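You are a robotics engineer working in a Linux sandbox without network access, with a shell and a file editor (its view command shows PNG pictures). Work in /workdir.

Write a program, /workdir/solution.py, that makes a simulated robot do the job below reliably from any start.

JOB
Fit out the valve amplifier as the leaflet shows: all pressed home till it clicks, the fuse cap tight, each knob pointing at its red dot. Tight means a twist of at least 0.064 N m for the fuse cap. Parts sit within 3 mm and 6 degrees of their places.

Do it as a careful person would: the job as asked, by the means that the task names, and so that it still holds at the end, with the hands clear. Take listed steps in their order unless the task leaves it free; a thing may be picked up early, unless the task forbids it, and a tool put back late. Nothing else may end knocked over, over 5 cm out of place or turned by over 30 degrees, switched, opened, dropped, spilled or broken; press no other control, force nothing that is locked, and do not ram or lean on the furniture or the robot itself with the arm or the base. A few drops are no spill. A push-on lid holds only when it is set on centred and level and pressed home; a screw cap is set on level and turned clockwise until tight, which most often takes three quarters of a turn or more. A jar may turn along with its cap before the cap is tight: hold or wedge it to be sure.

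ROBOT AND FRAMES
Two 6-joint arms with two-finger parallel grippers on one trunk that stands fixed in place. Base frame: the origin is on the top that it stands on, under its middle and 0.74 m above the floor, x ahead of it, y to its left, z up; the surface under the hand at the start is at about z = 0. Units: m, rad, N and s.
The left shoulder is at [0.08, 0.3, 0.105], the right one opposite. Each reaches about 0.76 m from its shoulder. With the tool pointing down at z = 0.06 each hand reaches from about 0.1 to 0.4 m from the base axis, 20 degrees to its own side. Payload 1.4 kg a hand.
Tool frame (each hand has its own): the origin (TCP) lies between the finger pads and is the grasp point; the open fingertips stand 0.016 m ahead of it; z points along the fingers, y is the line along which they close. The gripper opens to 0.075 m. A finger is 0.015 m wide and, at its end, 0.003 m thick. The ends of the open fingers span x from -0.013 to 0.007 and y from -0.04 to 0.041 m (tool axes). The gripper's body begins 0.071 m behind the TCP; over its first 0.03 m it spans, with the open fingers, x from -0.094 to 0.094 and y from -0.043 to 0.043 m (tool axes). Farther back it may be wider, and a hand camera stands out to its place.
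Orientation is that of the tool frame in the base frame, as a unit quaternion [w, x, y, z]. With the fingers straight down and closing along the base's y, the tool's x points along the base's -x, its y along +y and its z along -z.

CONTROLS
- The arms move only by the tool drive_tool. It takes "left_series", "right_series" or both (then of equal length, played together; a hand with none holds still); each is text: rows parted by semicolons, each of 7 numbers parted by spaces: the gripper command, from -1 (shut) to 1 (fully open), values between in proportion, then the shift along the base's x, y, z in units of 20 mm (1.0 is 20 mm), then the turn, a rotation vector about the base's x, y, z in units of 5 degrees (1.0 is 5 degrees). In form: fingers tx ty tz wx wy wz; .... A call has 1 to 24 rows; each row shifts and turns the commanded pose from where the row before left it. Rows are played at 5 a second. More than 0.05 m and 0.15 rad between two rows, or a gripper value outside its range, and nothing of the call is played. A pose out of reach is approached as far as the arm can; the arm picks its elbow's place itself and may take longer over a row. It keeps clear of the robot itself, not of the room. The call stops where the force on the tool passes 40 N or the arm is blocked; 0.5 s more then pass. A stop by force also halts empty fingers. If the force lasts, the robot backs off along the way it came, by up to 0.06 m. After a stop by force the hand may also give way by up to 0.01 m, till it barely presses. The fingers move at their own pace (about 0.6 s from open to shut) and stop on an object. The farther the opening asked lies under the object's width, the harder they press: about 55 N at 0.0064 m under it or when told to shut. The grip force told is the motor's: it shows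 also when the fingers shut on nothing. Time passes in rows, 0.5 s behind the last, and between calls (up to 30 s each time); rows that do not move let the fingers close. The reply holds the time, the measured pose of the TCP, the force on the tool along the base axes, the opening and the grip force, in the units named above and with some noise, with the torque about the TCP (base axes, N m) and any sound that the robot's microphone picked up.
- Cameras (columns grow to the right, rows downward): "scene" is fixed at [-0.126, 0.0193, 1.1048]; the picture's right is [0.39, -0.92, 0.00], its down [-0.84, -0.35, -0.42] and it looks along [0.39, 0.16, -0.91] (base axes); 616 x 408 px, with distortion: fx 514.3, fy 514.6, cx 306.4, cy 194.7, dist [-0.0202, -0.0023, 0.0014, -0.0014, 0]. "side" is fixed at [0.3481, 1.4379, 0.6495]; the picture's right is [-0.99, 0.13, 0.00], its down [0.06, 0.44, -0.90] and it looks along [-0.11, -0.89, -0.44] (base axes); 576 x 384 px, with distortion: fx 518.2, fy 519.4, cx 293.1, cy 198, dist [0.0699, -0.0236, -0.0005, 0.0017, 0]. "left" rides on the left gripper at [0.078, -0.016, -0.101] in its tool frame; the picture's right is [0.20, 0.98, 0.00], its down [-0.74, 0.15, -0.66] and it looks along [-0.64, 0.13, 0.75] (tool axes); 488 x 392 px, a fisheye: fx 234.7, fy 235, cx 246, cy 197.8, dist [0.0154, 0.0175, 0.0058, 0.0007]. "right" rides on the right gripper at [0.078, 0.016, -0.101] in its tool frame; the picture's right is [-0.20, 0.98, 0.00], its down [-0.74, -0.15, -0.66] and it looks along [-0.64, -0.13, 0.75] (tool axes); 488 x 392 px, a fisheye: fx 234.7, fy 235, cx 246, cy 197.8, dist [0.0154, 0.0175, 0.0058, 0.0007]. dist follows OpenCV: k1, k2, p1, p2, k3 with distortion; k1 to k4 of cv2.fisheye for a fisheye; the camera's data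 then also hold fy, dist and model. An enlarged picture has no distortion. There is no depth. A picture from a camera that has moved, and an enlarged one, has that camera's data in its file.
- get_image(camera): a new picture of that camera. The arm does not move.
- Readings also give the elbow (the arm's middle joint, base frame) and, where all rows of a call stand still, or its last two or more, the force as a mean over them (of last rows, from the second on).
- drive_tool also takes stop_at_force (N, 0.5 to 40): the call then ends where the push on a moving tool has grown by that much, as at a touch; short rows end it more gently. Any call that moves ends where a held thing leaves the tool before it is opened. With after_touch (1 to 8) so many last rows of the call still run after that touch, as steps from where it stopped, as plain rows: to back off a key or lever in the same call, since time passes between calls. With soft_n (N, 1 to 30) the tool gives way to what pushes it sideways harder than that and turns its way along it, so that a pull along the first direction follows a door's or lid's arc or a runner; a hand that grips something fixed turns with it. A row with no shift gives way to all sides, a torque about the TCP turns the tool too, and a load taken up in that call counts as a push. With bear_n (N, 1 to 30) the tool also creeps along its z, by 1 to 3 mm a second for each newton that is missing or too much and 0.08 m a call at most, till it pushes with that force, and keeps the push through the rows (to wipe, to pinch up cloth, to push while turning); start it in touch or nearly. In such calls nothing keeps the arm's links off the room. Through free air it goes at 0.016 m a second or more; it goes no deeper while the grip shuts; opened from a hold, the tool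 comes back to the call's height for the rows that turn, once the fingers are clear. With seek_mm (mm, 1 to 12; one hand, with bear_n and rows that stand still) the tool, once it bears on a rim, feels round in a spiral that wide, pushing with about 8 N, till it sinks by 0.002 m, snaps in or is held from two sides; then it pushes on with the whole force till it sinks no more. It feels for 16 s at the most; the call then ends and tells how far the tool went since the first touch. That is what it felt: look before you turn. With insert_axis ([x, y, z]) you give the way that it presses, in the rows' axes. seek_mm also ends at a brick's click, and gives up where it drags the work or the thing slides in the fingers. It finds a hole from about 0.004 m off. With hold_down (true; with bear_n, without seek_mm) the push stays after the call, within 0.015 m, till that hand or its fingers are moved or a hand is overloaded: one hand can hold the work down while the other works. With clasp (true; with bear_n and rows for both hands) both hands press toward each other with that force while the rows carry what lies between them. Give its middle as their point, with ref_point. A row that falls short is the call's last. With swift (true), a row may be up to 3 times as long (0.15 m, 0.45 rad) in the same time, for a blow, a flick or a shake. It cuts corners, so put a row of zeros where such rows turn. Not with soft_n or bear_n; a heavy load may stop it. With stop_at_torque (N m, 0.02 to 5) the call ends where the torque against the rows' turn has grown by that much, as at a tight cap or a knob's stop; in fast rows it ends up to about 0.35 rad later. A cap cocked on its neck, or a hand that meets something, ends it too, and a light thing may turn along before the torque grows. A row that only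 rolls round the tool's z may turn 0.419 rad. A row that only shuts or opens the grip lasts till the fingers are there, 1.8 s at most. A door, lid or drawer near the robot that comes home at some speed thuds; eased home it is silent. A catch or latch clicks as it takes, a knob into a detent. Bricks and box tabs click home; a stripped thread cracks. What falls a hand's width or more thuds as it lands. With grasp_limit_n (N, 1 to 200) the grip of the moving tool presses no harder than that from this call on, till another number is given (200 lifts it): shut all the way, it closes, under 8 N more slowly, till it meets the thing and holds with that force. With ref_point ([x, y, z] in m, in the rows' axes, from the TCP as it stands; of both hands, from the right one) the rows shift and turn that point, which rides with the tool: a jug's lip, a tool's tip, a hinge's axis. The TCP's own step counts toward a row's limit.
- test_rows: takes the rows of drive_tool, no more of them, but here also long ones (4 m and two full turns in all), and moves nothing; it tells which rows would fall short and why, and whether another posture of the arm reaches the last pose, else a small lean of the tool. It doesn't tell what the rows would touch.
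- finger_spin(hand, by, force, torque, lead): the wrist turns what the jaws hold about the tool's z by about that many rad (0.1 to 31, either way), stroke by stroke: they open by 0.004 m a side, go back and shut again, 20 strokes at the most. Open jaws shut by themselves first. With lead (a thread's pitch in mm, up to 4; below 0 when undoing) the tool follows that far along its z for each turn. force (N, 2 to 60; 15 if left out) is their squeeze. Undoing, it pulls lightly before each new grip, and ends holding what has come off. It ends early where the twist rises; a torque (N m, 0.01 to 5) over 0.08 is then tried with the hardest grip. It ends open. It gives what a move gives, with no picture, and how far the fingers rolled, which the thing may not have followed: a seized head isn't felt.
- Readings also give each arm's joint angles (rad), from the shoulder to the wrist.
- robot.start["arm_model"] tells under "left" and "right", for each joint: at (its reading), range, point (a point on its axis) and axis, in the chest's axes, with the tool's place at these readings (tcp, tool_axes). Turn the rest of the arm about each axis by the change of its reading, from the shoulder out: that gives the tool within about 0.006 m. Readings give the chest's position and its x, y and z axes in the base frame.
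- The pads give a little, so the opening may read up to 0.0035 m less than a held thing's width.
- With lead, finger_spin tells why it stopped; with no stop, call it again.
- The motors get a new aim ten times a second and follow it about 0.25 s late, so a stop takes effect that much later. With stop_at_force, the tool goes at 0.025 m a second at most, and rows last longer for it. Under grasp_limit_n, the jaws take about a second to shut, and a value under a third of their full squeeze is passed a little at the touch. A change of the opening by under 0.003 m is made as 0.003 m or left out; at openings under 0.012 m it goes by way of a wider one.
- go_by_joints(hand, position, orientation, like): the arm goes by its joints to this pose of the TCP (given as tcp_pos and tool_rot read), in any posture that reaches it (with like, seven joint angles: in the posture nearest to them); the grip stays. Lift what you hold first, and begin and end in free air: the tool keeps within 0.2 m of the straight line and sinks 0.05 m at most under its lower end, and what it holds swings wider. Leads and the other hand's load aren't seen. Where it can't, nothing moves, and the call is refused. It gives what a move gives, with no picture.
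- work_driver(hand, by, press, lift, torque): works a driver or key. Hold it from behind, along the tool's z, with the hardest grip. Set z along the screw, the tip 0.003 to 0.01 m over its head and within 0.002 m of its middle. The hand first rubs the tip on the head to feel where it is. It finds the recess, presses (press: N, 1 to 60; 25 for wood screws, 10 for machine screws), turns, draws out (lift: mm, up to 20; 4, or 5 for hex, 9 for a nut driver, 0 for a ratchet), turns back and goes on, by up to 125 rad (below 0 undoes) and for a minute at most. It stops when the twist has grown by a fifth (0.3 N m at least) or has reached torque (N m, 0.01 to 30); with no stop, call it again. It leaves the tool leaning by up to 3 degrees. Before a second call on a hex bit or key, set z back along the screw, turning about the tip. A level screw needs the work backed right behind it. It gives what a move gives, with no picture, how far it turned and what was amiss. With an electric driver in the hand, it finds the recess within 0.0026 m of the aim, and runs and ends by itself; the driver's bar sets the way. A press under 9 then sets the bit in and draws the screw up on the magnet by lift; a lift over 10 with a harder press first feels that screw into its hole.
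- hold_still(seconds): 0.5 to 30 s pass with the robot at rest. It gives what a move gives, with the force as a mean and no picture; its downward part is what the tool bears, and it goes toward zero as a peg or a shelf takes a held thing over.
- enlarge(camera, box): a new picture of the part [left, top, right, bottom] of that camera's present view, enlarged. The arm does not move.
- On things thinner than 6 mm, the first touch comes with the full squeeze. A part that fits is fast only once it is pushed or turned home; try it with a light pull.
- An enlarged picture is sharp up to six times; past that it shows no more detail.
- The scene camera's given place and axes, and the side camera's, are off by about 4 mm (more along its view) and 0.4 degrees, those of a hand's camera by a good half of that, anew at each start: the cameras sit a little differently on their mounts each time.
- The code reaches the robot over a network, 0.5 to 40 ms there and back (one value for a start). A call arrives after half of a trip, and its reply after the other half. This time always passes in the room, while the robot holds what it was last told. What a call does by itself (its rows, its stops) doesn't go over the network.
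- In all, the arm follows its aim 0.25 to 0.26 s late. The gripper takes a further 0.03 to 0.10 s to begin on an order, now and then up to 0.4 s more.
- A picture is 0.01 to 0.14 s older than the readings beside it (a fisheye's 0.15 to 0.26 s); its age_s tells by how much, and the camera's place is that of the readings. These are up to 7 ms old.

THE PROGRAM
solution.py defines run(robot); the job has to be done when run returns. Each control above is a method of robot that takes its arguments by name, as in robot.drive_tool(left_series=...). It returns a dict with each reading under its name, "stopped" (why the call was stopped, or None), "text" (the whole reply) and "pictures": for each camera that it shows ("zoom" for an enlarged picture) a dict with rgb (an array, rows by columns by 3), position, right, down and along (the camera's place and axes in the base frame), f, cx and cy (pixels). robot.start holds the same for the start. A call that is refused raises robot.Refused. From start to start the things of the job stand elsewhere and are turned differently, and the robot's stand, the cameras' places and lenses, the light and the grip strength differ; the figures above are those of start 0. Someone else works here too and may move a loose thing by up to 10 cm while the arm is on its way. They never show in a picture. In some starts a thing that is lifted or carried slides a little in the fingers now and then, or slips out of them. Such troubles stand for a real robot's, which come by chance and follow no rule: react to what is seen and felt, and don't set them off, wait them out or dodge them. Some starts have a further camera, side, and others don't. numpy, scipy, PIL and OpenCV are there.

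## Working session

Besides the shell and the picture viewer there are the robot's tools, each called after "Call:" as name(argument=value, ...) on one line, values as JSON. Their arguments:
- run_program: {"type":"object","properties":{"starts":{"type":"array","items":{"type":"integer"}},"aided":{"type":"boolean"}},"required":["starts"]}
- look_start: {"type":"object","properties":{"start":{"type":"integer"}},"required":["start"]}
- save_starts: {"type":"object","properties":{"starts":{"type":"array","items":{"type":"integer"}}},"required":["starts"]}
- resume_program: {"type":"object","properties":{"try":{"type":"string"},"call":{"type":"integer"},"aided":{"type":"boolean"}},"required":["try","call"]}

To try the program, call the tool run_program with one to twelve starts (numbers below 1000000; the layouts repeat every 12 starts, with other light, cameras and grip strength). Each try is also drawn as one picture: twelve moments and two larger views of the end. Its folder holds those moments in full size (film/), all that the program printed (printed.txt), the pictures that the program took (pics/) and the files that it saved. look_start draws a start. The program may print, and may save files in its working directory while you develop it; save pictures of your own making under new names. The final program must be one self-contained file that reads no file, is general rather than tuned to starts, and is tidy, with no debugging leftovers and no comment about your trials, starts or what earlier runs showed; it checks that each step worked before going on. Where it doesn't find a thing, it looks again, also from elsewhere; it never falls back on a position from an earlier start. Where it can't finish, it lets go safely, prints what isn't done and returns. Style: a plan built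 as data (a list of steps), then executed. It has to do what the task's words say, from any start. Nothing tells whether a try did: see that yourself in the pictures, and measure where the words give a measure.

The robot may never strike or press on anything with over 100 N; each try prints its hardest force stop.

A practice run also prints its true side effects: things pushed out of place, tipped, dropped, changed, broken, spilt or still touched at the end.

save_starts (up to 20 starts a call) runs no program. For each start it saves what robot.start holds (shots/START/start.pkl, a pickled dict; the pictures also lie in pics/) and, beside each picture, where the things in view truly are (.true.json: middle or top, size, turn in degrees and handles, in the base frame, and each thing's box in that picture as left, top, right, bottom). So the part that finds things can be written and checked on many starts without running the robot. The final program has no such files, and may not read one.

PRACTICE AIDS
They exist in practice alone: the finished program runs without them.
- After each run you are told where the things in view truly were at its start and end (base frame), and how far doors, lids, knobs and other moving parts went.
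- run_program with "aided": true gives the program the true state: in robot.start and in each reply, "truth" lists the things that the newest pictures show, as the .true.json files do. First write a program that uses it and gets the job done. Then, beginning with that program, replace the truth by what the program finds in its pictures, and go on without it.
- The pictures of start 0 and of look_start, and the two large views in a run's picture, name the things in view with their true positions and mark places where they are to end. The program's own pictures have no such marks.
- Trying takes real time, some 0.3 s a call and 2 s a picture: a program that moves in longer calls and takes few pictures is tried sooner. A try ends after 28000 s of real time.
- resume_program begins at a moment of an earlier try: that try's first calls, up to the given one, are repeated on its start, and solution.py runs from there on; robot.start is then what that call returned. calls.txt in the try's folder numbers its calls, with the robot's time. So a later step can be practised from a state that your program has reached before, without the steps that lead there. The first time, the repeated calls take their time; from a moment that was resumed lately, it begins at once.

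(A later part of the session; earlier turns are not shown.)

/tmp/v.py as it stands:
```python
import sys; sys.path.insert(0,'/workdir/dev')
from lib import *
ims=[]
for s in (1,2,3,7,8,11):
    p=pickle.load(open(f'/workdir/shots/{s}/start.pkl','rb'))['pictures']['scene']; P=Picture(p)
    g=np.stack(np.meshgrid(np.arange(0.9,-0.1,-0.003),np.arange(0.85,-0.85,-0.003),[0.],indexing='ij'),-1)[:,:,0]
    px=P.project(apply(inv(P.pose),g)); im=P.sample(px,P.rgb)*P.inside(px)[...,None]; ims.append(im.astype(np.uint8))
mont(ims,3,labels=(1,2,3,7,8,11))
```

```bash
cd /workdir && sed -n 260,500p src/h_job.py; cat src/i_work.py
```

```text
                taking += 3 * np.arccos(-(pose @ holds)[..., 2, 2].clip(-1, 1)) ** 2
            for place in places if np.isfinite(taking).any() else ():
                goal, setting = bench.pose_of(place), np.full(taking.shape, np.inf)
                fixed = part.kind is KNOB or not stands(goal)
                worth = np.isfinite(taking) if fixed else np.isfinite(taking).any(0) & np.ones(taking.shape, bool)
                lifts = (0, place.entry, max(place.entry + 0.015, clear_top(part.kind, goal)))
                setting[worth] = rate(arm, goal @ holds[worth], lifts, opening, solids,
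                                      None if place.parent is TABLE else bench.landmarks(place.parent), place.force)
                cost = taking[:, None] + setting[None] + place.cost
                if fixed:
                    cost[~np.eye(len(YAWS), dtype=bool)] = np.inf
                i, j, k = np.unravel_index(np.argmin(cost), cost.shape)
                if cost[i, j, k] < best.cost:
                    best = Way(cost[i, j, k], arm, part, holds[i, k], place, holds[j, k])
        return best if best.arm else None

    def choose(self, parts, places):
        """The best way that the controller allows, if a few tries find one."""
        for _ in range(10):
            way = self.best_way(parts, places)
            if way is None:
                return None
            arm = way.arm
            ends = [(self.bench.pose_of(way.place) @ way.setting, way.place.force)]
            ends += [(self.bench.pose_of(way.part) @ way.grasp, 0)] * (way.part.parent is not arm)
            barred = [q for q, force in ((arm.posture_for(tool), force) for tool, force in ends)
                      if not arm.allows(pushing(q, force))]
            if not barred:
                break
            arm.shunned += barred
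        return way

    def approach(self, arm, tool):
        """Goes to about APPROACH above a tool pose, from where the hand can see whether the way down is free."""
        self.park(but=arm)
        postures = [arm.posture_for(above(tool, share * APPROACH)) for share in (1.0, 0.7, 0.4, 0.0)]
        posture = next((q for q in postures if slack(q) > -0.12), None)
        if posture is None:
            raise Failure("a pose is out of reach")
        self.travel(arm, posture.clip(LOWEST + 0.04, HIGHEST - 0.04))

    def pictures(self, arm, part):
        """A wide picture and a close one of a part."""
        arm.wait()
        wide = arm.camera.wide()
        return [wide, arm.camera.close_up(wide, skin(part.kind, inv(arm.eye) @ self.bench.pose_of(part)))]

    def confirm(self, arm, body, pictures, but=()):
        if body is TABLE:
            self.bench.take_bearings(arm, pictures[0])
        elif not self.bench.sight(arm, body, pictures, but):
            self.doubts.append(body)
            raise Failure(f"the {body.name} is not where it was")

    def see_loose(self, arm, part):
        """Finds the part that is about to be taken."""
        bench, pictures = self.bench, self.pictures(arm, part)
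        if part.parent in STANDS:
            self.confirm(arm, part.parent, pictures, [part])
            pose = bench.pose_of(part)
            bench.single_out(part, place_of(pose), shift(0, 0, pose[2, 3]), (1.5 * MM, 1.5 * MM, 2 * DEG))
        else:
            bench.take_bearings(arm, pictures[0])
            self.belief.loosen(self.belief.index[part.parent.name], (0.5 * MM, 0.5 * MM, DEG))
        if part.kind is KNOB and stands(part.parent.rest):
            turned = pointer_turn(pictures[1], inv(arm.eye) @ bench.pose_of(part))
            self.belief.mean[self.belief.index[part.parent.name][2]] += turned * (abs(turned) > 15 * DEG)
        if not bench.sight(arm, part.parent, pictures[::-1]):
            bench.lose(part)
            self.doubts.append(min(STANDS, key=lambda body: norm(bench.pose(body)[:3, 3] - part.pose[:3, 3])))
            raise Failure(f"the {part.kind.name} is not where it was")

    def take(self, way, places):
        arm, part, bench = way.arm, way.part, self.bench
        top = clear_top(part.kind, bench.pose_of(part))
        arm.opening = opening_for(part.kind, from_above(way.grasp))
        self.approach(arm, above(bench.pose_of(part) @ way.grasp, top))
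        self.see_loose(arm, part)
        way = self.choose([part], places)
        if way is None or way.arm is not arm:
            return
        self.travel(arm, arm.posture_for(above(bench.pose_of(part) @ way.grasp, top + 0.004)))
        for height in (top - 0.008, 0.002, 0):
            self.see_loose(arm, part)
            if arm.reach(above(bench.pose_of(part) @ way.grasp, height)) > 0.003:
                raise Failure(f"the hand does not get to the {part.kind.name}")
        arm.set_opening(0, grasp_limit_n=HARDEST_GRIP)
        arm.wait(2)
        if not part.kind.width - 0.0045 < arm.width < 2 * part.kind.radius + 0.002:
            arm.set_opening(opening_for(part.kind, False))
            raise Failure(f"the fingers missed the {part.kind.name}")
        bench.move(part, arm, centred(inv(arm.tool) @ bench.pose_of(part)))
        part.times_taken += 1
        arm.rise(0.015, pace=0.005)
        arm.rise(max(top - 0.015, 0.02))

    def check_grip(self, arm):
        """Tells whether the arm still has its part; if not, the part counts as lost from here."""
        part = self.bench.parts_on(arm)[0]
        if arm.width < part.kind.width - 0.0045:
            self.bench.lose(part)
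        return part.parent is arm

    def watch(self, way):
        """Finds the place and the held part in one view."""
        arm, part = way.arm, way.part
        pictures = self.pictures(arm, part)
        if not self.check_grip(arm):
            raise Failure(f"the {part.kind.name} slipped out")
        self.confirm(arm, way.place.parent, pictures)
        prior, covers = centred(part.pose), self.bench.covers(arm.eye, arm, [part, *self.bench.bodies])
        carry, fits = carry_spread(inv(prior)), []
        for spread in (IN_HAND, SLID):
            spread = carry @ spread @ carry.T + spread_of((0, 0, 0), (0, 0, 4))
            fits.append(fit_shape(pictures[::-1], part.kind.shape, inv(arm.mount) @ prior, spread, covers))
        fit = fits[1] if fits[1].share > fits[0].share + 0.06 else fits[0]
        if fit.share > 0.3:
            part.pose = arm.mount @ fit.pose

    def aim(self, way, height, turned=0.0):
        """The tool pose that has the held part on its place's axis at this height."""
        goal, part = above(self.bench.pose_of(way.place), height) @ flat(0, 0, turned), way.part
        if part.kind is KNOB:
            return goal @ inv(part.pose)
        R = (goal @ way.setting)[:3, :3]
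        R = swing(R @ part.pose[:3, 2], goal[:3, 2]) @ R
        return frame(R, goal[:3, 3] - R @ part.pose[:3, 3])

    def offset(self, way):
        """How far the part's foot is from its place."""
        return self.bench.pose_of(way.part)[:3, 3] - self.bench.pose_of(way.place)[:3, 3]

    def bring(self, part, places):
        """Carries a held part to just above the best of the places and gives the way chosen."""
        for first in (True, False):
            way = self.choose([part], places)
            if way is None:
                raise Failure(f"the {part.kind.name} can't be set down as it is held")
            if first:
                self.approach(way.arm, self.aim(way, way.place.entry + 0.015))
            else:
                self.travel(way.arm, way.arm.posture_for(self.aim(way, way.place.entry + 0.015)))
            self.watch(way)
        way.arm.reach(self.aim(way, way.place.entry + 0.005))
        self.watch(way)
        if way.place.catch < way.place.entry:
            way.arm.reach(self.aim(way, way.place.entry + 0.002))
            way.arm.slide(self.aim(way, way.place.catch + 0.006), pace=0.004)
            self.watch(way)
        way.arm.reach(self.aim(way, way.place.catch + 0.003))
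        return way

    def push(self, way, force, trim=0.0, stir=0.0):
        """Aims the held part at its place's axis, as deep as it is now, and pushes it down with this force.

        A share (trim) of what it is off is made up for good; stir is the radius of a spiral that closes on the axis.
        Gives how far it sank.
        """
        off = self.offset(way)
        tool = self.aim(way, off[2])
        spiral = [shift(*(stir * k / 20 * np.array([np.cos(k), np.sin(k), 0]))) @ tool for k in range(20, 0, -1)]
        way.arm.lean((spiral if stir else []) + [tool], force, -trim * off * (1, 1, 0))
        return off[2] - self.offset(way)[2]

    def sink(self, way):
        """Lets the held part down until it bears lightly on something."""
        rests = 0
        while rests < 2 and self.offset(way)[2] > -0.006:
            sunk = self.push(way, LIGHT + 0.5 * rests, trim=0.5 * (rests == 0))
            rests = 0 if sunk > 0.7 * MM else rests + 1

    def enter(self, way):
        """Lets the held part down onto its place and feels round, pressing lightly, until it is in."""
        for count, stir in enumerate((0, 3, 4, 4, 5, 5, 6, 3, 4, 5, 6)):
            if stir and count % 2 == 0:
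                self.watch(way)
            if stir:
                self.push(way, LIGHT, trim=0.7, stir=stir * MM)
            self.sink(way)
            off = self.offset(way)
            if not way.place.catch or off[2] < way.place.catch - 1.7 * MM or norm(off[:2]) < way.place.lead:
                return
        raise Failure(f"the {way.part.kind.name} does not go in")

    def release(self, way):
        """Takes the load off the part, lets go of it where it is meant to be and lifts the hand clear."""
        arm, part, place = way.arm, way.part, way.place
        arm.relax()
        arm.set_opening(opening_for(part.kind, from_above(way.setting)))
        arm.wait()
        if place.parent is TABLE:
            spot = place_of(self.bench.pose_of(part) @ inv(lying(part.kind)))
            self.bench.single_out(part, spot, lying(part.kind), (8 * MM, 8 * MM, 5 * DEG))
        else:
            self.bench.move(part, place.parent, place.pose)
        arm.rise(clear_top(part.kind, self.bench.pose_of(part)))

    def homes(self, part):
        """The free places in the stock where a part can stand."""
        places = []
        for other, body, *spot in STOCK:
            if other.low == part.kind.low and (other is FUSE) == (part.kind is FUSE):
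                depth, pose = -part.kind.low - spot[2] * MM, shift(*np.array(spot) * MM)
                points = skin(part.kind, self.bench.pose(body) @ pose)
                if self.free(np.maximum(points, (-np.inf, -np.inf, (TRAY + 3) * MM)), [part]):
                    yaws = YAWS[::6] if part.kind is KNOB else [0]
                    places += [Place(body, pose @ flat(0, 0, yaw), depth, depth, lead=MM) for yaw in yaws]
        return places

    def stopovers(self, part, goal):
        """The free places in the stock, each with the cost of going on from there to a goal."""
        parent, pose, places = part.parent, part.pose, []
        for place in self.homes(part):
            part.parent, part.pose = place.parent, place.pose
            way = self.best_way([part], [goal])
            places += [place._replace(cost=way.cost)] if way else []
        part.parent, part.pose = parent, pose
        return places

    def beds(self, part):
        """Places on the table nearby where a part would lie so that it can be taken for standing up."""
        start, places = self.bench.pose_of(part)[:3, 3], []
        arm = min(self.arms, key=lambda arm: norm(start - arm.base))
        solids, top = self.bench.obstacles(arm, [part]), 0.028 + part.kind.radius
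        slanted = [hold for hold in grasps(part.kind, False) if -0.55 < hold[2, 2] < -0.4]
        holds = (frame(turn(2, YAWS[::12]))[:, None] @ slanted).reshape(-1, 4, 4)
        room = np.array(list(itertools.product((-0.025, 0.025), (-0.025, 0.025), (0,))))
        for turned in np.arange(-80, 81, 20) * DEG:
            found = []
            for step in np.array(list(itertools.product(np.arange(-3, 4) * 0.035, repeat=2))):
                spot = start[:2] + step
                pose = flat(*spot, np.arctan2(*(arm.base[:2] - spot)[::-1]) + turned) @ lying(part.kind)
                if self.free((skin(part.kind, pose)[:, None] + room).reshape(-1, 3), [part, TABLE]):
                    cost = rate(arm, pose @ holds, (0, top), opening_for(part.kind, False), solids).min()
                    found.append(Place(TABLE, pose, cost=cost + 5 * norm(step)))
            places += sorted(found, key=lambda place: place.cost)[:3]
        return places


# ---------------------------------------------------------------- the job

STRONGEST_PUSH = 37
TIGHT = 0.064
RUNNING_GRIP = 35
STROKE = np.arange(16) * 5 * DEG
AWKWARD = 7
CLEAR_HEIGHT = 0.23


class Fitter(Handler):
    """The robot as it fits the amplifier out."""

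    def __init__(self, robot):
        super().__init__(robot)
        self.tries_left = 0

    def press(self, way):
        """Pushes a part in, harder and harder, until it clicks."""
        if way.part.kind is KNOB:
            for _ in range(2):
                self.watch(way)
                self.push(way, LIGHT)
        force = LIGHT
        while not way.arm.clicked and force < STRONGEST_PUSH:
            force = min(force + 2, STRONGEST_PUSH)
            try:
                self.push(way, force)
            except Failure:
                break
        self.push(way, force / 2)
        if not way.arm.clicked:
            raise Failure(f"the {way.part.kind.name} does not click home")

    def drop_in(self, way):
        """Sees to it that a part that slides in freely is all the way down."""
        for force in (4, 7, 10, 5):
            self.push(way, force)
        if self.offset(way)[2] > 0.003:
            raise Failure(f"the {way.part.kind.name} does not go down")

    def start_thread(self, way):
        """Gives the cap as much of a first stroke as the hand has room for."""
        self.push(way, 4)
        if self.offset(way)[2] > 0.002:
            raise Failure("the fuse cap does not go onto its neck")
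        tools = np.array([self.aim(way, 0, -angle) for angle in STROKE])
        cost = rate(way.arm, tools, (0, 0.03), way.part.kind.width + PLAY, self.bench.obstacles(way.arm))
        room = np.argmin(np.r_[cost < cost[0] + 4, False])
        if room:
            way.arm.lean(tools[:room], LIGHT)

    def wrench(self, place):
        """The best arm and hold for turning the cap through whole strokes."""
        cap, options = next(part for part in self.bench.parts if part.kind is CAP), []
        holds = frame(turn(2, YAWS))[:, None] @ grasps(CAP, True)
        for arm in self.arms:
            cost = rate(arm, self.bench.pose_of(place) @ holds.reshape(-1, 4, 4), (0, 0.03), CAP.width + PLAY,
                        self.bench.obstacles(arm, [cap]), self.bench.landmarks(CHASSIS), 3).reshape(holds.shape[:2])
            cost = np.max([np.roll(cost, k, 0) for k in range(round(STROKE[-1] / YAWS[1]) + 1)], 0)
            cost += 20 * np.arccos(-holds[..., 2, 2].clip(-1, 1)) ** 2
            hold = holds[np.unravel_index(np.argmin(cost), cost.shape)]
            options.append(Way(cost.min(), arm, cap, hold, place, hold))
        way = min(options, key=lambda option: option.cost)
        if not np.isfinite(way.cost):
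            raise Failure("there is no room to turn the fuse cap")
        return way

    def tighten(self, step):
        """Turns the cap clockwise, stroke by stroke, until it stops, and then draws it tight."""
        def tool(angle=0.0):
            return self.bench.pose_of(step.place) @ flat(0, 0, -angle) @ way.grasp

        def go_to(height):
            self.confirm(arm, CHASSIS, [arm.camera.wide()])
            arm.reach(above(tool(), height), tries=3)

        def take_hold(force):
            arm.reach(tool(), tries=2)
            go_to(0)
            arm.set_opening(0, grasp_limit_n=force)
            arm.wait(3)
            if abs(arm.width - CAP.width) > 0.004:
                raise Failure("the fingers missed the fuse cap")

        def twist_through(angles, force=LIGHT):
            arm.lean([tool(angle) for angle in angles], force)
            return arm.mean_torque(6)

        def let_go():
            arm.relax()
            arm.set_opening(CAP.width + PLAY)

        way = self.wrench(step.place)
        arm, top = way.arm, clear_top(CAP, step.place.pose) + 0.005
        arm.opening = CAP.width + PLAY
        self.approach(arm, above(tool(), top))
        arm.wait()
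        self.confirm(arm, CHASSIS, [arm.camera.wide()])
        self.travel(arm, arm.posture_for(above(tool(), top)))
        for height in (top - 0.008, 0):
            arm.wait()
            go_to(height)
        idle = twist_through(STROKE, 0)
        for _ in range(24):
            take_hold(RUNNING_GRIP)
            stopped = twist_through(STROKE) > idle + 0.06
            let_go()
            if stopped:
                take_hold(HARDEST_GRIP)
                tight = any(twist_through([angle]) > idle + TIGHT + 0.04 for angle in np.arange(1, 9) * DEG)
                let_go()
                if tight:
                    way.part.pose = step.place.pose
                    arm.rise(top)
                    return True
        raise Failure("the fuse cap does not get tight")

    def inspect(self, way):
        """Checks that the part sits at its place, now that the hand has let go."""
        arm, part = way.arm, way.part
        pictures = self.pictures(arm, part)
        self.confirm(arm, CHASSIS, pictures, [part])
        there, miss = self.bench.gauge(arm, part, pictures)
        if not there:
            self.bench.lose(part)
            raise Failure(f"the {part.kind.name} is not at its place")
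        if norm(miss[:3]) > 2.8 * MM or norm(miss[3:6 if part.kind is KNOB else 5]) > 4.5 * DEG:
            part.pose = part.pose @ nudge(miss)
            raise Failure(f"the {part.kind.name} does not sit right")

    def fit(self, part, step):
        way = self.bring(part, [step.place])
        way.arm.clicked = False
        self.enter(way)
        step.finish(self, way)
        self.release(way)
        self.inspect(way)
        part.fitted = True

    def put_down(self, part, goal=None):
        """Stands a held part in the stock, handy for its goal, or else lays it on the table."""
        for find_places in (lambda: self.stopovers(part, goal) if goal else [], lambda: self.homes(part),
                            lambda: self.beds(part)):
            places = find_places()
            if self.best_way([part], places):
                break
        way = self.bring(part, places)
        self.enter(way)
        self.release(way)

    def fetch(self, parts, goal):
        """Takes the handiest part: for fitting it if that can be done well, else for setting it down handier."""
        upright = [part for part in parts if stands(self.bench.pose_of(part))]
        places = [goal] if upright else self.stopovers(parts[0], goal)
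        way = self.choose(upright or parts[:1], places)
        for part in upright or parts[:1]:
            if way is None or way.cost > AWKWARD * (1 + part.times_taken + (not upright)):
                others = self.stopovers(part, goal) if upright else self.beds(part)
                other = self.choose([part], others)
                if other and (way is None or other.cost < way.cost):
                    way, places = other, others
        if way is None:
            raise Failure(f"the {parts[0].kind.name} can't be reached")
        self.tries_left = 2 if way.place is goal else 0
        self.take(way, places)

    def install(self, step):
        """Makes the next move toward fitting one more part, and tells whether it is fitted."""
        held = [part for part in self.bench.parts if part.parent in self.arms]
        if held and self.tries_left:
            self.tries_left -= 1
            self.fit(held[0], step)
            return True
        if held:
            self.put_down(held[0], step.place)
        elif self.bench.parts_on(None):
            self.hunt(self.bench.parts_on(None)[0])
        else:
            self.fetch([part for part in self.bench.parts if part.kind is step.kind and not part.fitted], step.place)
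        return False

    def back_off(self):
        """After a mishap, takes the load off each hand and lifts it clear, with whatever it still holds."""
        for arm in self.arms:
            if arm.tool[2, 3] < CLEAR_HEIGHT - 0.01:
                arm.shunned.append(arm.q)
                arm.relax()
                if not (self.bench.parts_on(arm) and self.check_grip(arm)):
                    arm.set_opening(max(arm.opening, arm.width + PLAY * (arm.opening == 0)))
                arm.rise(min(0.07, CLEAR_HEIGHT - arm.tool[2, 3]), pace=0.005)

    def carry_out(self, step):
        """Works at a step, through mishaps, until it is done, and tells whether it is."""
        mishaps, stuck = 0, False
        for arm in self.arms:
            arm.shunned.clear()
        for _ in range(40):
            try:
                if stuck:
                    stuck = False
                    self.back_off()
                if self.doubts:
                    self.look_over(self.doubts[0])
                    del self.doubts[0]
                elif step.action(self, step):
                    return True
            except (Failure, self.robot.Refused) as trouble:
                print(f"{step.label}: {trouble}")
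                mishaps, stuck = mishaps + 1, True
                if mishaps > 9:
                    break
        return False

    def withdraw(self):
        """Lifts the hands clear, puts down whatever is still held and takes both arms out of the way."""
        for _ in range(3):
            try:
                self.back_off()
                for part in [part for part in self.bench.parts if part.parent in self.arms]:
                    self.put_down(part)
                return self.park()
            except (Failure, self.robot.Refused) as trouble:
                print(trouble)


def seat(spot, level, entry, catch=None, lead=0.0, force=30):
    """A place on the chassis, given in mm."""
    return Place(CHASSIS, shift(*np.array([*spot, level]) * MM), entry * MM, (catch or entry) * MM, lead * MM, force)


Step = namedtuple("Step", "label kind place finish action", defaults=(Fitter.install,))
PLAN = [
    Step("rectifier valve", RECTIFIER, seat(OCTAL_SOCKETS[2], 11.05, 10, lead=0.8), Fitter.press),
    Step("middle output valve", OUTPUT, seat(OCTAL_SOCKETS[1], 11.05, 10, lead=0.8), Fitter.press),
    Step("left output valve", OUTPUT, seat(OCTAL_SOCKETS[0], 11.05, 10, lead=0.8), Fitter.press),
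    Step("inner preamp valve", PREAMP, seat(NOVAL_SOCKETS[1], 11.34, 7, lead=0.8), Fitter.press),
    Step("outer preamp valve", PREAMP, seat(NOVAL_SOCKETS[0], 11.34, 7, lead=0.8), Fitter.press),
    Step("inner shield", SHIELD, seat(NOVAL_SOCKETS[1], 1.7, 60, catch=9.6), Fitter.press),
    Step("outer shield", SHIELD, seat(NOVAL_SOCKETS[0], 1.7, 60, catch=9.6), Fitter.press),
    Step("fuse", FUSE, seat(FUSE_HOLDER, 2.2, 18.2, force=6), Fitter.drop_in),
    Step("fuse cap", CAP, seat(FUSE_HOLDER, 18, 2.4, force=3), Fitter.start_thread),
    Step("tightening the fuse cap", CAP, seat(FUSE_HOLDER, 13.5, 0), None, Fitter.tighten),
    Step("pilot lens", LENS, seat(LAMP, 2.65, 8.4), Fitter.press),
    Step("left knob", KNOB, seat(SHAFTS[0], 2.64, 11), Fitter.press),
    Step("middle knob", KNOB, seat(SHAFTS[1], 2.64, 11), Fitter.press),
    Step("right knob", KNOB, seat(SHAFTS[2], 2.64, 11), Fitter.press),
]


def run(robot):
    fitter, remaining = Fitter(robot), list(PLAN)
    try:
        fitter.survey()
        while remaining and fitter.carry_out(remaining[0]):
            del remaining[0]
    except (Failure, robot.Refused) as trouble:
        print(trouble)
    fitter.withdraw()
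    print("Not done: " + ", ".join(step.label for step in remaining) if remaining else "The amplifier is fitted out.")
```

```bash
cd /workdir && cat dev/hooks.py dev/v.py dev/lib.py dev/ed.py mk.sh; ls dev runs | head -120
```

```text
# ======== dev hooks
import pickle, time, os, sys, traceback
np.set_printoptions(precision=2,suppress=True,linewidth=200)
LOG=[]; VERB=True; KEEP=True; T0=time.process_time()
class Spy:
    def __init__(s,robot): s._r=robot; s.start=robot.start; s.Refused=robot.Refused; s.n=0; s.t=0; s.last_truth=[]; s.last=None; s.fmax=0
    def __getattr__(s,name):
        f=getattr(s._r,name)
        def call(**k):
            r=f(**k); s.n+=1; s.t=r.get('time',s.t)
            if name=='drive_tool': s.last=r
            if r.get('truth') and name=='get_image': s.last_truth=r['truth']
            ex=[] if name=='test_rows' else [l for l in r['text'].split('\n') if not l.startswith(('left_','right_','chest','time','left joints','right joints','Picture','picture','stops so far'))]
            if (ex and name not in('get_image','enlarge')) or r.get('stopped'): print(f'   !{s.n}',name,[e[:170] for e in ex])
            return r
        return call
def tw(T): d=twist(T); return f'{(d[:3]/MM).round(1)} {(d[3:]/DEG).round(1)}'
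_fit=fit_shape
def fit_shape(pictures,shape,prior,spread,covers=(),start=None):
    t=time.time(); f=_fit(pictures,shape,prior,spread,covers,start)
    who=sys._getframe(1).f_code.co_name
    if who=='search': return f
    if KEEP:
        for p in pictures:
            if not hasattr(p,'small'): p.small={**{k:v for k,v in p.data.items() if k!='rgb'},'jpg':cv2.imencode('.jpg',p.rgb,[cv2.IMWRITE_JPEG_QUALITY,95,cv2.IMWRITE_JPEG_SAMPLING_FACTOR,cv2.IMWRITE_JPEG_SAMPLING_FACTOR_444])[1]}
        LOG.append(dict(who=who,pics=[p.small for p in pictures],prior=prior,spread=spread,fit=tuple(f),n=SPY.n,shape={k:(v.astype(np.float32) if k=='creases' else v) for k,v in shape.__dict__.items()},covers=[({**c.__dict__,'creases':None,'walls':None,'convex':None},p,m) for c,p,m in covers],truth=SPY.last_truth))
    else: LOG.append(0)
    body=sys._getframe(1).f_locals.get('body'); part=sys._getframe(1).f_locals.get('part')
    if VERB: print(f'       fit#{len(LOG)-1} {who} {body.name if body else part.kind.name if part else ""} @{SPY.n} share {f.share:.2f} n {f.count} step {tw(inv(prior)@f.pose)}')
    return f
def save_log():
    if KEEP: pickle.dump(LOG,open('log.pkl','wb'))
def brief(a):
    if isinstance(a,Way): return f'[{a.arm.side} {a.part.kind.name} cost {a.cost:.1f} lean {180-tilt_of(a.grasp)/DEG:.0f} on {a.place.parent.name}]'
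    if isinstance(a,Part): return a.kind.name
    if isinstance(a,(Body,Kind)): return a.name
    if isinstance(a,Step): return a.label
    if isinstance(a,Arm): return a.side
    if isinstance(a,Find): return f'like {a.likeness:.2f} {a.view.camera.name}'+(f' at {((a.view.eye@a.pose)[:3,3]/MM).round(0)} axis {(a.view.eye@a.pose)[:3,2]}' if a.pose is not None else '')
    if isinstance(a,(float,int,bool,np.floating)): return f'{a:.4g}'
    if isinstance(a,tuple) and len(a)==2 and np.ndim(a[0])==0 and np.size(a[1])==6: return f'{int(a[0])} {(a[1][:3]/MM).round(1)} {(a[1][3:]/DEG).round(1)}'
    if isinstance(a,np.ndarray) and a.size<=6: return str(a)
    return '' if a is None else '.'
def trace(cls,name,depth,before=True,after=None):
    f=getattr(cls,name)
    def g(self,*a,**k):
        head=' '*depth+f'{name}({", ".join(x for x in map(brief,a) if x!=".")}{" "+str({x:brief(y) for x,y in k.items()}) if k else ""})'
        if before: print(head,f'@{SPY.n} t {SPY.t:.0f} cpu {time.process_time()-T0:.0f}')
        r=f(self,*a,**k)
        if after: print(head,'->',after(self,r,*a,**k))
        return r
    g.__name__=name; setattr(cls,name,g)
def rel(job,way):
    P=inv(job.bench.pose_of(way.place))@job.bench.pose_of(way.part)
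    return f"{(job.offset(way)/MM).round(1)} tilt {(P[:2,2]/DEG).round(1)} yaw {yaw_of(P)/DEG:.1f}"
def truth_at(job,way):
    T=SPY.last_truth; c=[t for t in T if 'chassis' in t['name']]; out=''
    if c and way.place.parent is CHASSIS:
        C=flat(*c[0]['centre'][:2],c[0]['yaw']*DEG,DECK*MM)@way.place.pose
        for t in T:
            if way.part.kind.name.split()[-1 if way.part.kind in (KNOB,SHIELD,CAP,LENS) else 0] in t['name'] and 'size' in t:
                p=apply(inv(C),t['centre'])/MM
                if norm(p[:2])<20: out+=f" TRUE {p[:2].round(1)} z {t['foot_top_z'][0]/MM-C[2,3]/MM-way.part.kind.low/MM:.0f} tilt {t['tilt']} yaw {wrap(t['yaw']*DEG-yaw_of(C))/DEG:.0f}"
    return out
res=lambda s,r,*a,**k: brief(r)
for n in ('carry_out',): trace(Fitter,n,0)
for n in ('look_over','hunt','fit','put_down','take','back_off','locate'): trace(Fitter,n,1)
for n in ('search','choose','vantage'): trace(Fitter,n,4,False,res)
trace(Bench,'gauge',4,False,res)
trace(Arm,'mean_torque',4,False,res)
trace(Bench,'lose',4)
trace(Fitter,'watch',3,False,lambda s,r,way: rel(s,way)+f' inhand {tw(way.grasp@way.part.pose)} w {way.arm.width/MM:.1f}'+truth_at(s,way))
trace(Fitter,'inspect',3,False,lambda s,r,way: truth_at(s,way))
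trace(Fitter,'wrench',1,False,res)
_allows=Arm.allows
def allows(self,q):
    r=_allows(self,q)
    if not r: print('barred',self.side,q,round(self_gap(self.base,q)/MM))
    return r
Arm.allows=allows
_push=Fitter.push
def push(self,way,force,trim=0.0,stir=0.0):
    r=_push(self,way,force,trim,stir); s=way.arm.side
    print(f'     push {force:g}{" stir %g"%(stir/MM) if stir else ""} @{SPY.n} {rel(self,way)} F {SPY.last.get(s+"_mean force",SPY.last[s+"_contact_force"])}')
    return r
Fitter.push=push
_run=run
def guarded(f):
    def run(robot):
        global SPY
        SPY=Spy(robot)
        try: f(SPY)
        except Exception: print(traceback.format_exc())
        finally: save_log()
        print('END calls',SPY.n,'t',SPY.t,'cpu',round(time.process_time()-T0)); print('.'*1500)
    return run
run=guarded(_run)
"""compact view of a printed.txt:  v.py dir [from_call to_call]"""
import sys,re,os
d=sys.argv[1]; L=open(os.path.join(d,'printed.txt')).read().split('\n')
if len(sys.argv)>2:
    a,b=int(sys.argv[2]),int(sys.argv[3]); n=0
    for l in L:
        m=re.search(r'[@!](\d+)',l)
        if m: n=int(m.group(1))
        if a<=n<=b and not l.startswith('....'): print(re.sub(r'\s+',' ',re.sub(r'\(\[(left|right).*?\]\)','',l))[:170])
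    sys.exit()
out=[]; cur=''; mins={}
def flush():
    global cur,mins
    if cur: print(cur,' '.join(f'{k}{v:.2f}' for k,v in mins.items()))
    cur=''; mins={}
f=0; st=0
for l in L:
    s=l.strip()
    if not s or s.startswith('....') or s.startswith('[ '): continue
    m=re.match(r'fit#\d+ (\w+) (.*?) ?@\d+ share ([\d.]+) n (\d+)',s)
    if m:
        gs=m[3]
        if m[1] in('sight','watch'):
            k={'chassis':'C','valve block':'B','parts board':'P'}.get(m[2],'w' if m[1]=='watch' else 's'); mins[k]=min(mins.get(k,1),float(m[3]))
        continue
    if s.startswith('carry_out'): flush(); cur=re.sub(r'carry_out\((.*?)\) (@\d+).*',r'\1\2:',s); continue
    if s.startswith('take('): m=re.match(r'take\(\[(\w)\w+ .* cost ([\d.]+) lean (\d+) on (\w+)',s); cur+=f' take({m[1]} c{m[2]} l{m[3]}{"" if m[4]=="chassis" else " "+m[4]})'; continue
    if s.startswith('push'):
        f=s.split()[1]
        if 'stir' in s: cur+='~'
        continue
    if 'heard: snap' in s and 'stopped' not in s: cur+=f' snap>{f}'; continue
    if s.startswith('inspect'): cur+=' '+re.sub(r'\s+',' ',s.split('->')[1]); continue
    if s.startswith('gauge'):
        last=gs+s.split('-> ')[1][1:]
        if ' fit' in cur: cur+=' g'+re.sub(r'\s+',' ',last)
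        else: cur+=' '+last.split()[0]
        continue
    if s.startswith('mean_torque'): cur+=' %.0f'%(1000*float(s.split('-> ')[1])); continue
    if s.startswith(('watch','choose','vantage','regrip')) and not s.endswith('->'): continue
    if s.startswith('search'): cur+=' ('+' '.join(s.split()[3:5])+')'; continue
    m=re.match(r'(fit|put_down|look_over|hunt|locate|lose|back_off)\((.*?)[,)]',s)
    if m: cur+=' '+m[1]+('' if m[1] in('fit','put_down','back_off') else ':'+m[2].split()[-1]); continue
    flush(); print('   >>',s[:200]); cur='   ...'
flush()
import os; os.environ["OMP_NUM_THREADS"]=os.environ["OPENBLAS_NUM_THREADS"]="1"
import glob,pickle,sys,time
for f in sorted(glob.glob('/workdir/src/[a-y]*.py')): exec(compile(open(f).read(),f,'exec'))
from mont import mont
np.set_printoptions(precision=4,suppress=True,linewidth=170)
def draw(pic,items,scale=1,gain=1.0):
    im=cv2.resize(np.clip(pic.rgb*float(gain),0,255).astype(np.uint8),None,fx=scale,fy=scale,interpolation=cv2.INTER_CUBIC)
    for k,(shape,pose,covers) in enumerate(items):
        e=visible_edges(pic,shape,pose,covers)
        for u,v in (e.pixels+0.5)*scale-0.5: cv2.circle(im,(int(u*8),int(v*8)),6,[(0,255,255),(255,0,255),(255,255,0),(0,255,0)][k%4],-1,cv2.LINE_AA,3)
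    return im
def mkshape(d):
    s=Shape(); s.__dict__.update(d); return s
def load(path):
    L=pickle.load(open(path,'rb'))
    for l in L:
        l['P']=lambda l=l:[Picture({**p,'rgb':cv2.imdecode(p['jpg'],1)}) for p in l['pics']]
        l['S']=mkshape(l['shape']); l['C']=[(mkshape(c),p,m) for c,p,m in l['covers']]; l['fit']=Fit(*l['fit'])
    return L
def tw(T): d=twist(T); return f'{(d[:3]/MM).round(1)} {(d[3:]/DEG).round(1)}'
def data(path):
    D=pickle.load(open(path,'rb'))
    for d in D: d['P']=lambda d=d:Picture({**d['pic'],'rgb':cv2.imdecode(d['pic']['jpg'],1)})
    return D
cv2.setNumThreads(1)
LAY={0:((.293,.282,-83),(.245,.55,-90),(.286,-.048,-59),(.137,.647,35),(.556,.133,-84)),1:((.251,.059,0),(.245,.35,-90),(.29,-.169,-71),(.116,.435,-5),(.56,-.07,-86)),
2:((.302,.084,-99),(.245,.35,-90),(.241,-.215,-96),None,(.554,-.063,-96)),3:((.269,.071,82),(.25,.347,-96),(.245,-.25,-104),(.17,.448,-20),(.557,-.059,-90)),
4:((.277,.288,-83),(.195,.55,-90),(.271,-.025,-90),(.06,.631,170),(.527,.141,-92)),5:((.252,.278,-90),(.245,.55,-90),(.256,-.03,-85),(.107,.595,-10),(.534,.087,-92)),
6:((.245,.277,-80),(.245,.55,-90),(.243,-.035,-93),(.118,.65,146),(.533,.176,-103)),7:((.24,.085,79),(.245,.35,-90),(.283,-.254,-87),(.161,.449,162),(.53,-.107,-97)),
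8:((.247,.021,-166),(.259,.349,-87),(.324,-.249,-88),None,(.551,-.039,-89)),9:((.291,-.221,-74),(.245,.05,-90),(.267,-.551,-110),(.125,.148,47),(.566,-.413,-95)),
10:((.286,.32,85),(.251,.598,-89),(.313,-.003,-88),(.11,.678,99),(.548,.144,-84)),11:((.248,.069,3),(.245,.35,-90),(.25,-.173,-61),(.123,.43,41),(.562,-.068,-86))}
class Fake:
    def __init__(s): s.start=pickle.load(open('/workdir/shots/0/start.pkl','rb'))
def fake_job(k):
    job=Fitter(Fake()); L=LAY[k]
    for a in job.arms: a.q=np.array([2.2*a.sign,-0.05,1.25,1.45,0,0])
    for body,p in zip((CHASSIS,BLOCK,BOARD,None,LEAFLET),L):
        if body: job.bench.add(body,np.r_[p[:2],p[2]*DEG],(MM,MM,DEG))
    if not job.bench.parts:
        for kd,body,*p in STOCK: job.bench.parts.append(Part(kd,body,shift(*np.array(p)*MM)))
    return job
def sub(path,old,new,count=1):
    path='/workdir/src/'+path
    s=open(path).read(); assert s.count(old)>=1,(path,old); open(path,'w').write(s.replace(old,new,count))
def between(path,a,b,new):
    path='/workdir/src/'+path
    s=open(path).read(); i=s.index(a); j=s.index(b,i+1) if b else len(s); open(path,'w').write(s[:i]+new+s[j:])
#!/bin/sh
cd /workdir; cat src/[a-y]*.py dev/hooks.py "$@" > solution.py; python -m py_compile solution.py
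dev:
an1.py
an2.py
ba.py
base0.py
c1.py
c2.py
c3.py
cal_c.py
cal_f.py
cal_models.py
cal_p2.py
cal_parts.py
cap1.py
e1.py
e2.py
e3.py
ed.py
f1.py
f2.py
f3.py
f4.py
f5.py
f6.py
f7.py
fing0.py
hooks.py
kin0.py
lib.py
m1.py
m2.py
mont.py
ortho.py
p1.py
pv.py
rf.py
s1.py
s2.py
s3.py
s4.py
s5.py
s6.py
s7.py
s8.py
s9.py
sideview.py
truth.py
v.py
x1.py
x2.py
x3.py
x4.py
x5.py
x6.py
x7.py
x8.py
x9.py

runs:
002_start0
003_start0
004_start2
004_start7
005_start2
007_start2
007_start5
007_start7
008_start18
008_start4
008_start8
008_start9
009_start0
010_start2
011_start2
012_start2
013_start2
013_start31
013_start9
014_start0
014_start2
014_start7
015_start2
015_start7
016_start0
016_start2
016_start9
017_start2
017_start5
017_start9
018_start2
018_start5
018_start9
019_start2
019_start9
020_start24
020_start25
020_start26
020_start27
020_start28
020_start29
020_start30
020_start32
020_start33
020_start34
020_start35
020_start43
021_start2
021_start9
022_start2
022_start5
022_start7
023_start2
024_start48
024_start49
024_start50
024_start51
024_start52
024_start53
024_start54
024_start55
```

```bash
cd /workdir && grep -l "left the tool\|slipped out" runs/*/printed.txt; grep -h "left the tool" runs/*/printed.txt | cut -c1-260; ls runs/024_start51 runs/024_start51/film; for s in 51 58; do python dev/v.py runs/024_start$s | cut -c1-260 | awk '!seen[$0]++' | head -14; done
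```

```text
runs/022_start2/printed.txt
runs/024_start51/printed.txt
runs/024_start58/printed.txt
   !731 drive_tool ['stopped in row 5 (right hand): the held thing left the tool; the commanded pose is now the measured one']
right knob: the right arm was stopped: stopped in row 5 (right hand): the held thing left the tool; the commanded pose is now the measured one
   !152 drive_tool ['heard: thud', 'stopped in row 17 (left hand): the held thing left the tool; the commanded pose is now the measured one']
middle output valve: the left arm was stopped: stopped in row 17 (left hand): the held thing left the tool; the commanded pose is now the measured one
   !353 drive_tool ['heard: thud', 'stopped in row 24 (left hand): the held thing left the tool; the commanded pose is now the measured one']
left output valve: the left arm was stopped: stopped in row 24 (left hand): the held thing left the tool; the commanded pose is now the measured one
runs/024_start51:
calls.txt
film
film.png
log.pkl
pics
printed.txt
solution.py

runs/024_start51/film:
00_0s.png
01_102s.png
02_212s.png
03_537s.png
04_845s.png
05_1332s.png
06_1858s.png
07_2689s.png
08_3150s.png
09_3902s.png
10_4552s.png
11_5465s.png
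 locate:chassis (0.44 scene) locate:board (0.41 scene) locate:block (0.23 scene) locate:leaflet (0.58 scene) 
rectifier valve@28: look_over:board 0.68 0.82 0.53 0.78 0.93 0.00 0.78 0.76 look_over:block 0.04 lose:valve 0.55 0.57 0.54 0.45 hunt:valve (0.27 left) take(l c0.8 l20) fit snap>18 g0.47 [-0. -0. 0.9] [-0.2 -0.2 -0. ]  TRUE [-0.2 0.2] z 0 tilt 0 yaw 136 P0.54 B
middle output valve@121: take(l c1.1 l10) fit B0.49 s0.50
   >> !152 drive_tool ['heard: thud', 'stopped in row 17 (left hand): the held thing left the tool; the commanded pose is now the measured one']
   ... 
   >> middle output valve: the left arm was stopped: stopped in row 17 (left hand): the held thing left the tool; the commanded pose is now the measured one
   ... back_off fit lose:valve 
   >> middle output valve: the output valve slipped out
   ... back_off hunt:valve (0.10 left) (0.11 left) (0.14 left) (0.09 right) (0.08 left) (0.07 right) (0.09 left) (0.12 right) C0.50 B0.45
   >> middle output valve: no free way
   ... back_off hunt:valve (0.09 left) (0.10 left) (0.15 left) (0.09 right) (0.10 left) (0.01 right) (0.08 left) (0.11 right) C0.51 B0.44 P0.50
   ... back_off hunt:valve (0.09 left) (0.11 left) (0.14 left) (0.09 right) (0.08 left) (0.02 right) (0.08 left) (0.13 left) (0.03 right) (0.13 left) (0.10 left) (0.14 right) (0.15 left) (0.12 left) (0.06 right) (0.08 left) (0.07 left) (0.10 right) (0.11 right
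   >> middle output valve: the output valve is nowhere to be seen
   ... back_off hunt:valve (0.01 left) (0.09 left) (0.15 left) (0.08 right) (0.08 left) (0.01 right) (0.08 left) (0.13 left) (0.03 right) (0.12 left) (0.15 left) (0.15 right) (0.15 left) (0.09 left) (0.05 right) (0.09 left) (0.09 left) (0.12 right) (0.09 right
 locate:chassis (0.42 scene) locate:board (0.38 scene) locate:block (0.20 scene) locate:leaflet (0.53 scene) 
rectifier valve@28: look_over:board 0.77 0.67 0.61 0.81 0.90 0.78 0.79 0.80 look_over:block 0.12 lose:valve 0.68 0.66 0.49 0.58 hunt:valve (0.24 left) take(l c0.7 l20) fit~~ snap>20 g0.53 [ 0. -0.2 0.5] [ 0.3 0.2 -0. ]  TRUE [0. 0.1] z -1 tilt 0 yaw 105 P0.52 
middle output valve@134: take(l c3.2 l20) fit~ snap>18 g0.51 [-0.1 0.1 1.3] [1. 0.5 0. ]  TRUE [-0.1 -0.8] z -1 tilt 1 yaw -165 B0.51 s0.48 C0.62 w0.42
left output valve@212: 
   >> choose() ->
   ... take(l c8.5 l90 table) put_down take(l c7.4 l65 valve) put_down take(l c3.3 l20) fit B0.48 s0.40 w0.42
   >> !353 drive_tool ['heard: thud', 'stopped in row 24 (left hand): the held thing left the tool; the commanded pose is now the measured one']
   ... 
   >> left output valve: the left arm was stopped: stopped in row 24 (left hand): the held thing left the tool; the commanded pose is now the measured one
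   ... back_off lose:valve hunt:valve (0.14 left) (0.09 left) (0.21 right) C0.59 s0.66
   >> left output valve: the output valve can't be reached
   ... back_off 
   >> Not done: left output valve, inner preamp valve, outer preamp valve, inner shield, outer shield, fuse, fuse cap, tightening the fuse cap, pilot lens, left knob, middle knob, right knob
   >> END calls 387 t 480.9 cpu 114
```

```bash
cd /workdir && for s in 51 58; do echo == $s; grep -n "left the tool" -B3 runs/024_start$s/printed.txt | cut -c1-200 | head -8; done; sed -n 140,156p runs/024_start51/calls.txt | cut -c1-250; sed -n 344,356p runs/024_start58/calls.txt | cut -c1-250;  sed -n 722,733p runs/022_start2/calls.txt | cut -c1-250
```

```text
== 51
112-       fit#47 sight output valve 1 @143 share 0.51 n 648 step [-0.1  0.   0. ] [-0. -0.  0.]
113- fit(output valve, middle output valve) @151 t 184 cpu 57
114-    choose() -> [left output valve cost 0.6 lean 10 on chassis]
115:   !152 drive_tool ['heard: thud', 'stopped in row 17 (left hand): the held thing left the tool; the commanded pose is now the measured one']
116:middle output valve: the left arm was stopped: stopped in row 17 (left hand): the held thing left the tool; the commanded pose is now the measured one
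== 58
231-       fit#102 sight output valve 0 @344 share 0.52 n 648 step [-0.  -0.1  0.2] [-0.  0.  0.]
232- fit(output valve, left output valve) @352 t 368 cpu 62
233-    choose() -> [left output valve cost 3.0 lean 10 on chassis]
234:   !353 drive_tool ['heard: thud', 'stopped in row 24 (left hand): the held thing left the tool; the commanded pose is now the measured one']
235:left output valve: the left arm was stopped: stopped in row 24 (left hand): the held thing left the tool; the commanded pose is now the measured one
140 175.9 s drive_tool
141 176.6 s drive_tool
142 176.6 s get_image
143 176.7 s enlarge
144 177.7 s drive_tool
145 178.4 s drive_tool
146 179.2 s drive_tool
147 179.9 s drive_tool
148 181.0 s drive_tool
149 181.9 s drive_tool
150 183.2 s drive_tool
151 184.5 s drive_tool
152 188.4 s drive_tool
153 191.2 s drive_tool
154 191.9 s drive_tool
155 191.9 s get_image
156 191.9 s enlarge
344 359.5 s enlarge
345 360.7 s drive_tool
346 361.4 s drive_tool
347 362.1 s drive_tool
348 362.9 s drive_tool
349 364.0 s drive_tool
350 364.9 s drive_tool
351 366.2 s drive_tool
352 367.5 s drive_tool
353 372.8 s drive_tool
354 373.9 s drive_tool
355 375.0 s drive_tool
356 376.1 s drive_tool
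722 850.7 s enlarge
723 851.8 s drive_tool
724 852.5 s drive_tool
725 853.3 s drive_tool
726 854.0 s drive_tool
727 855.1 s drive_tool
728 856.1 s drive_tool
729 857.4 s drive_tool
730 858.4 s drive_tool
731 859.7 s drive_tool
732 860.8 s drive_tool
733 862.0 s drive_tool
```

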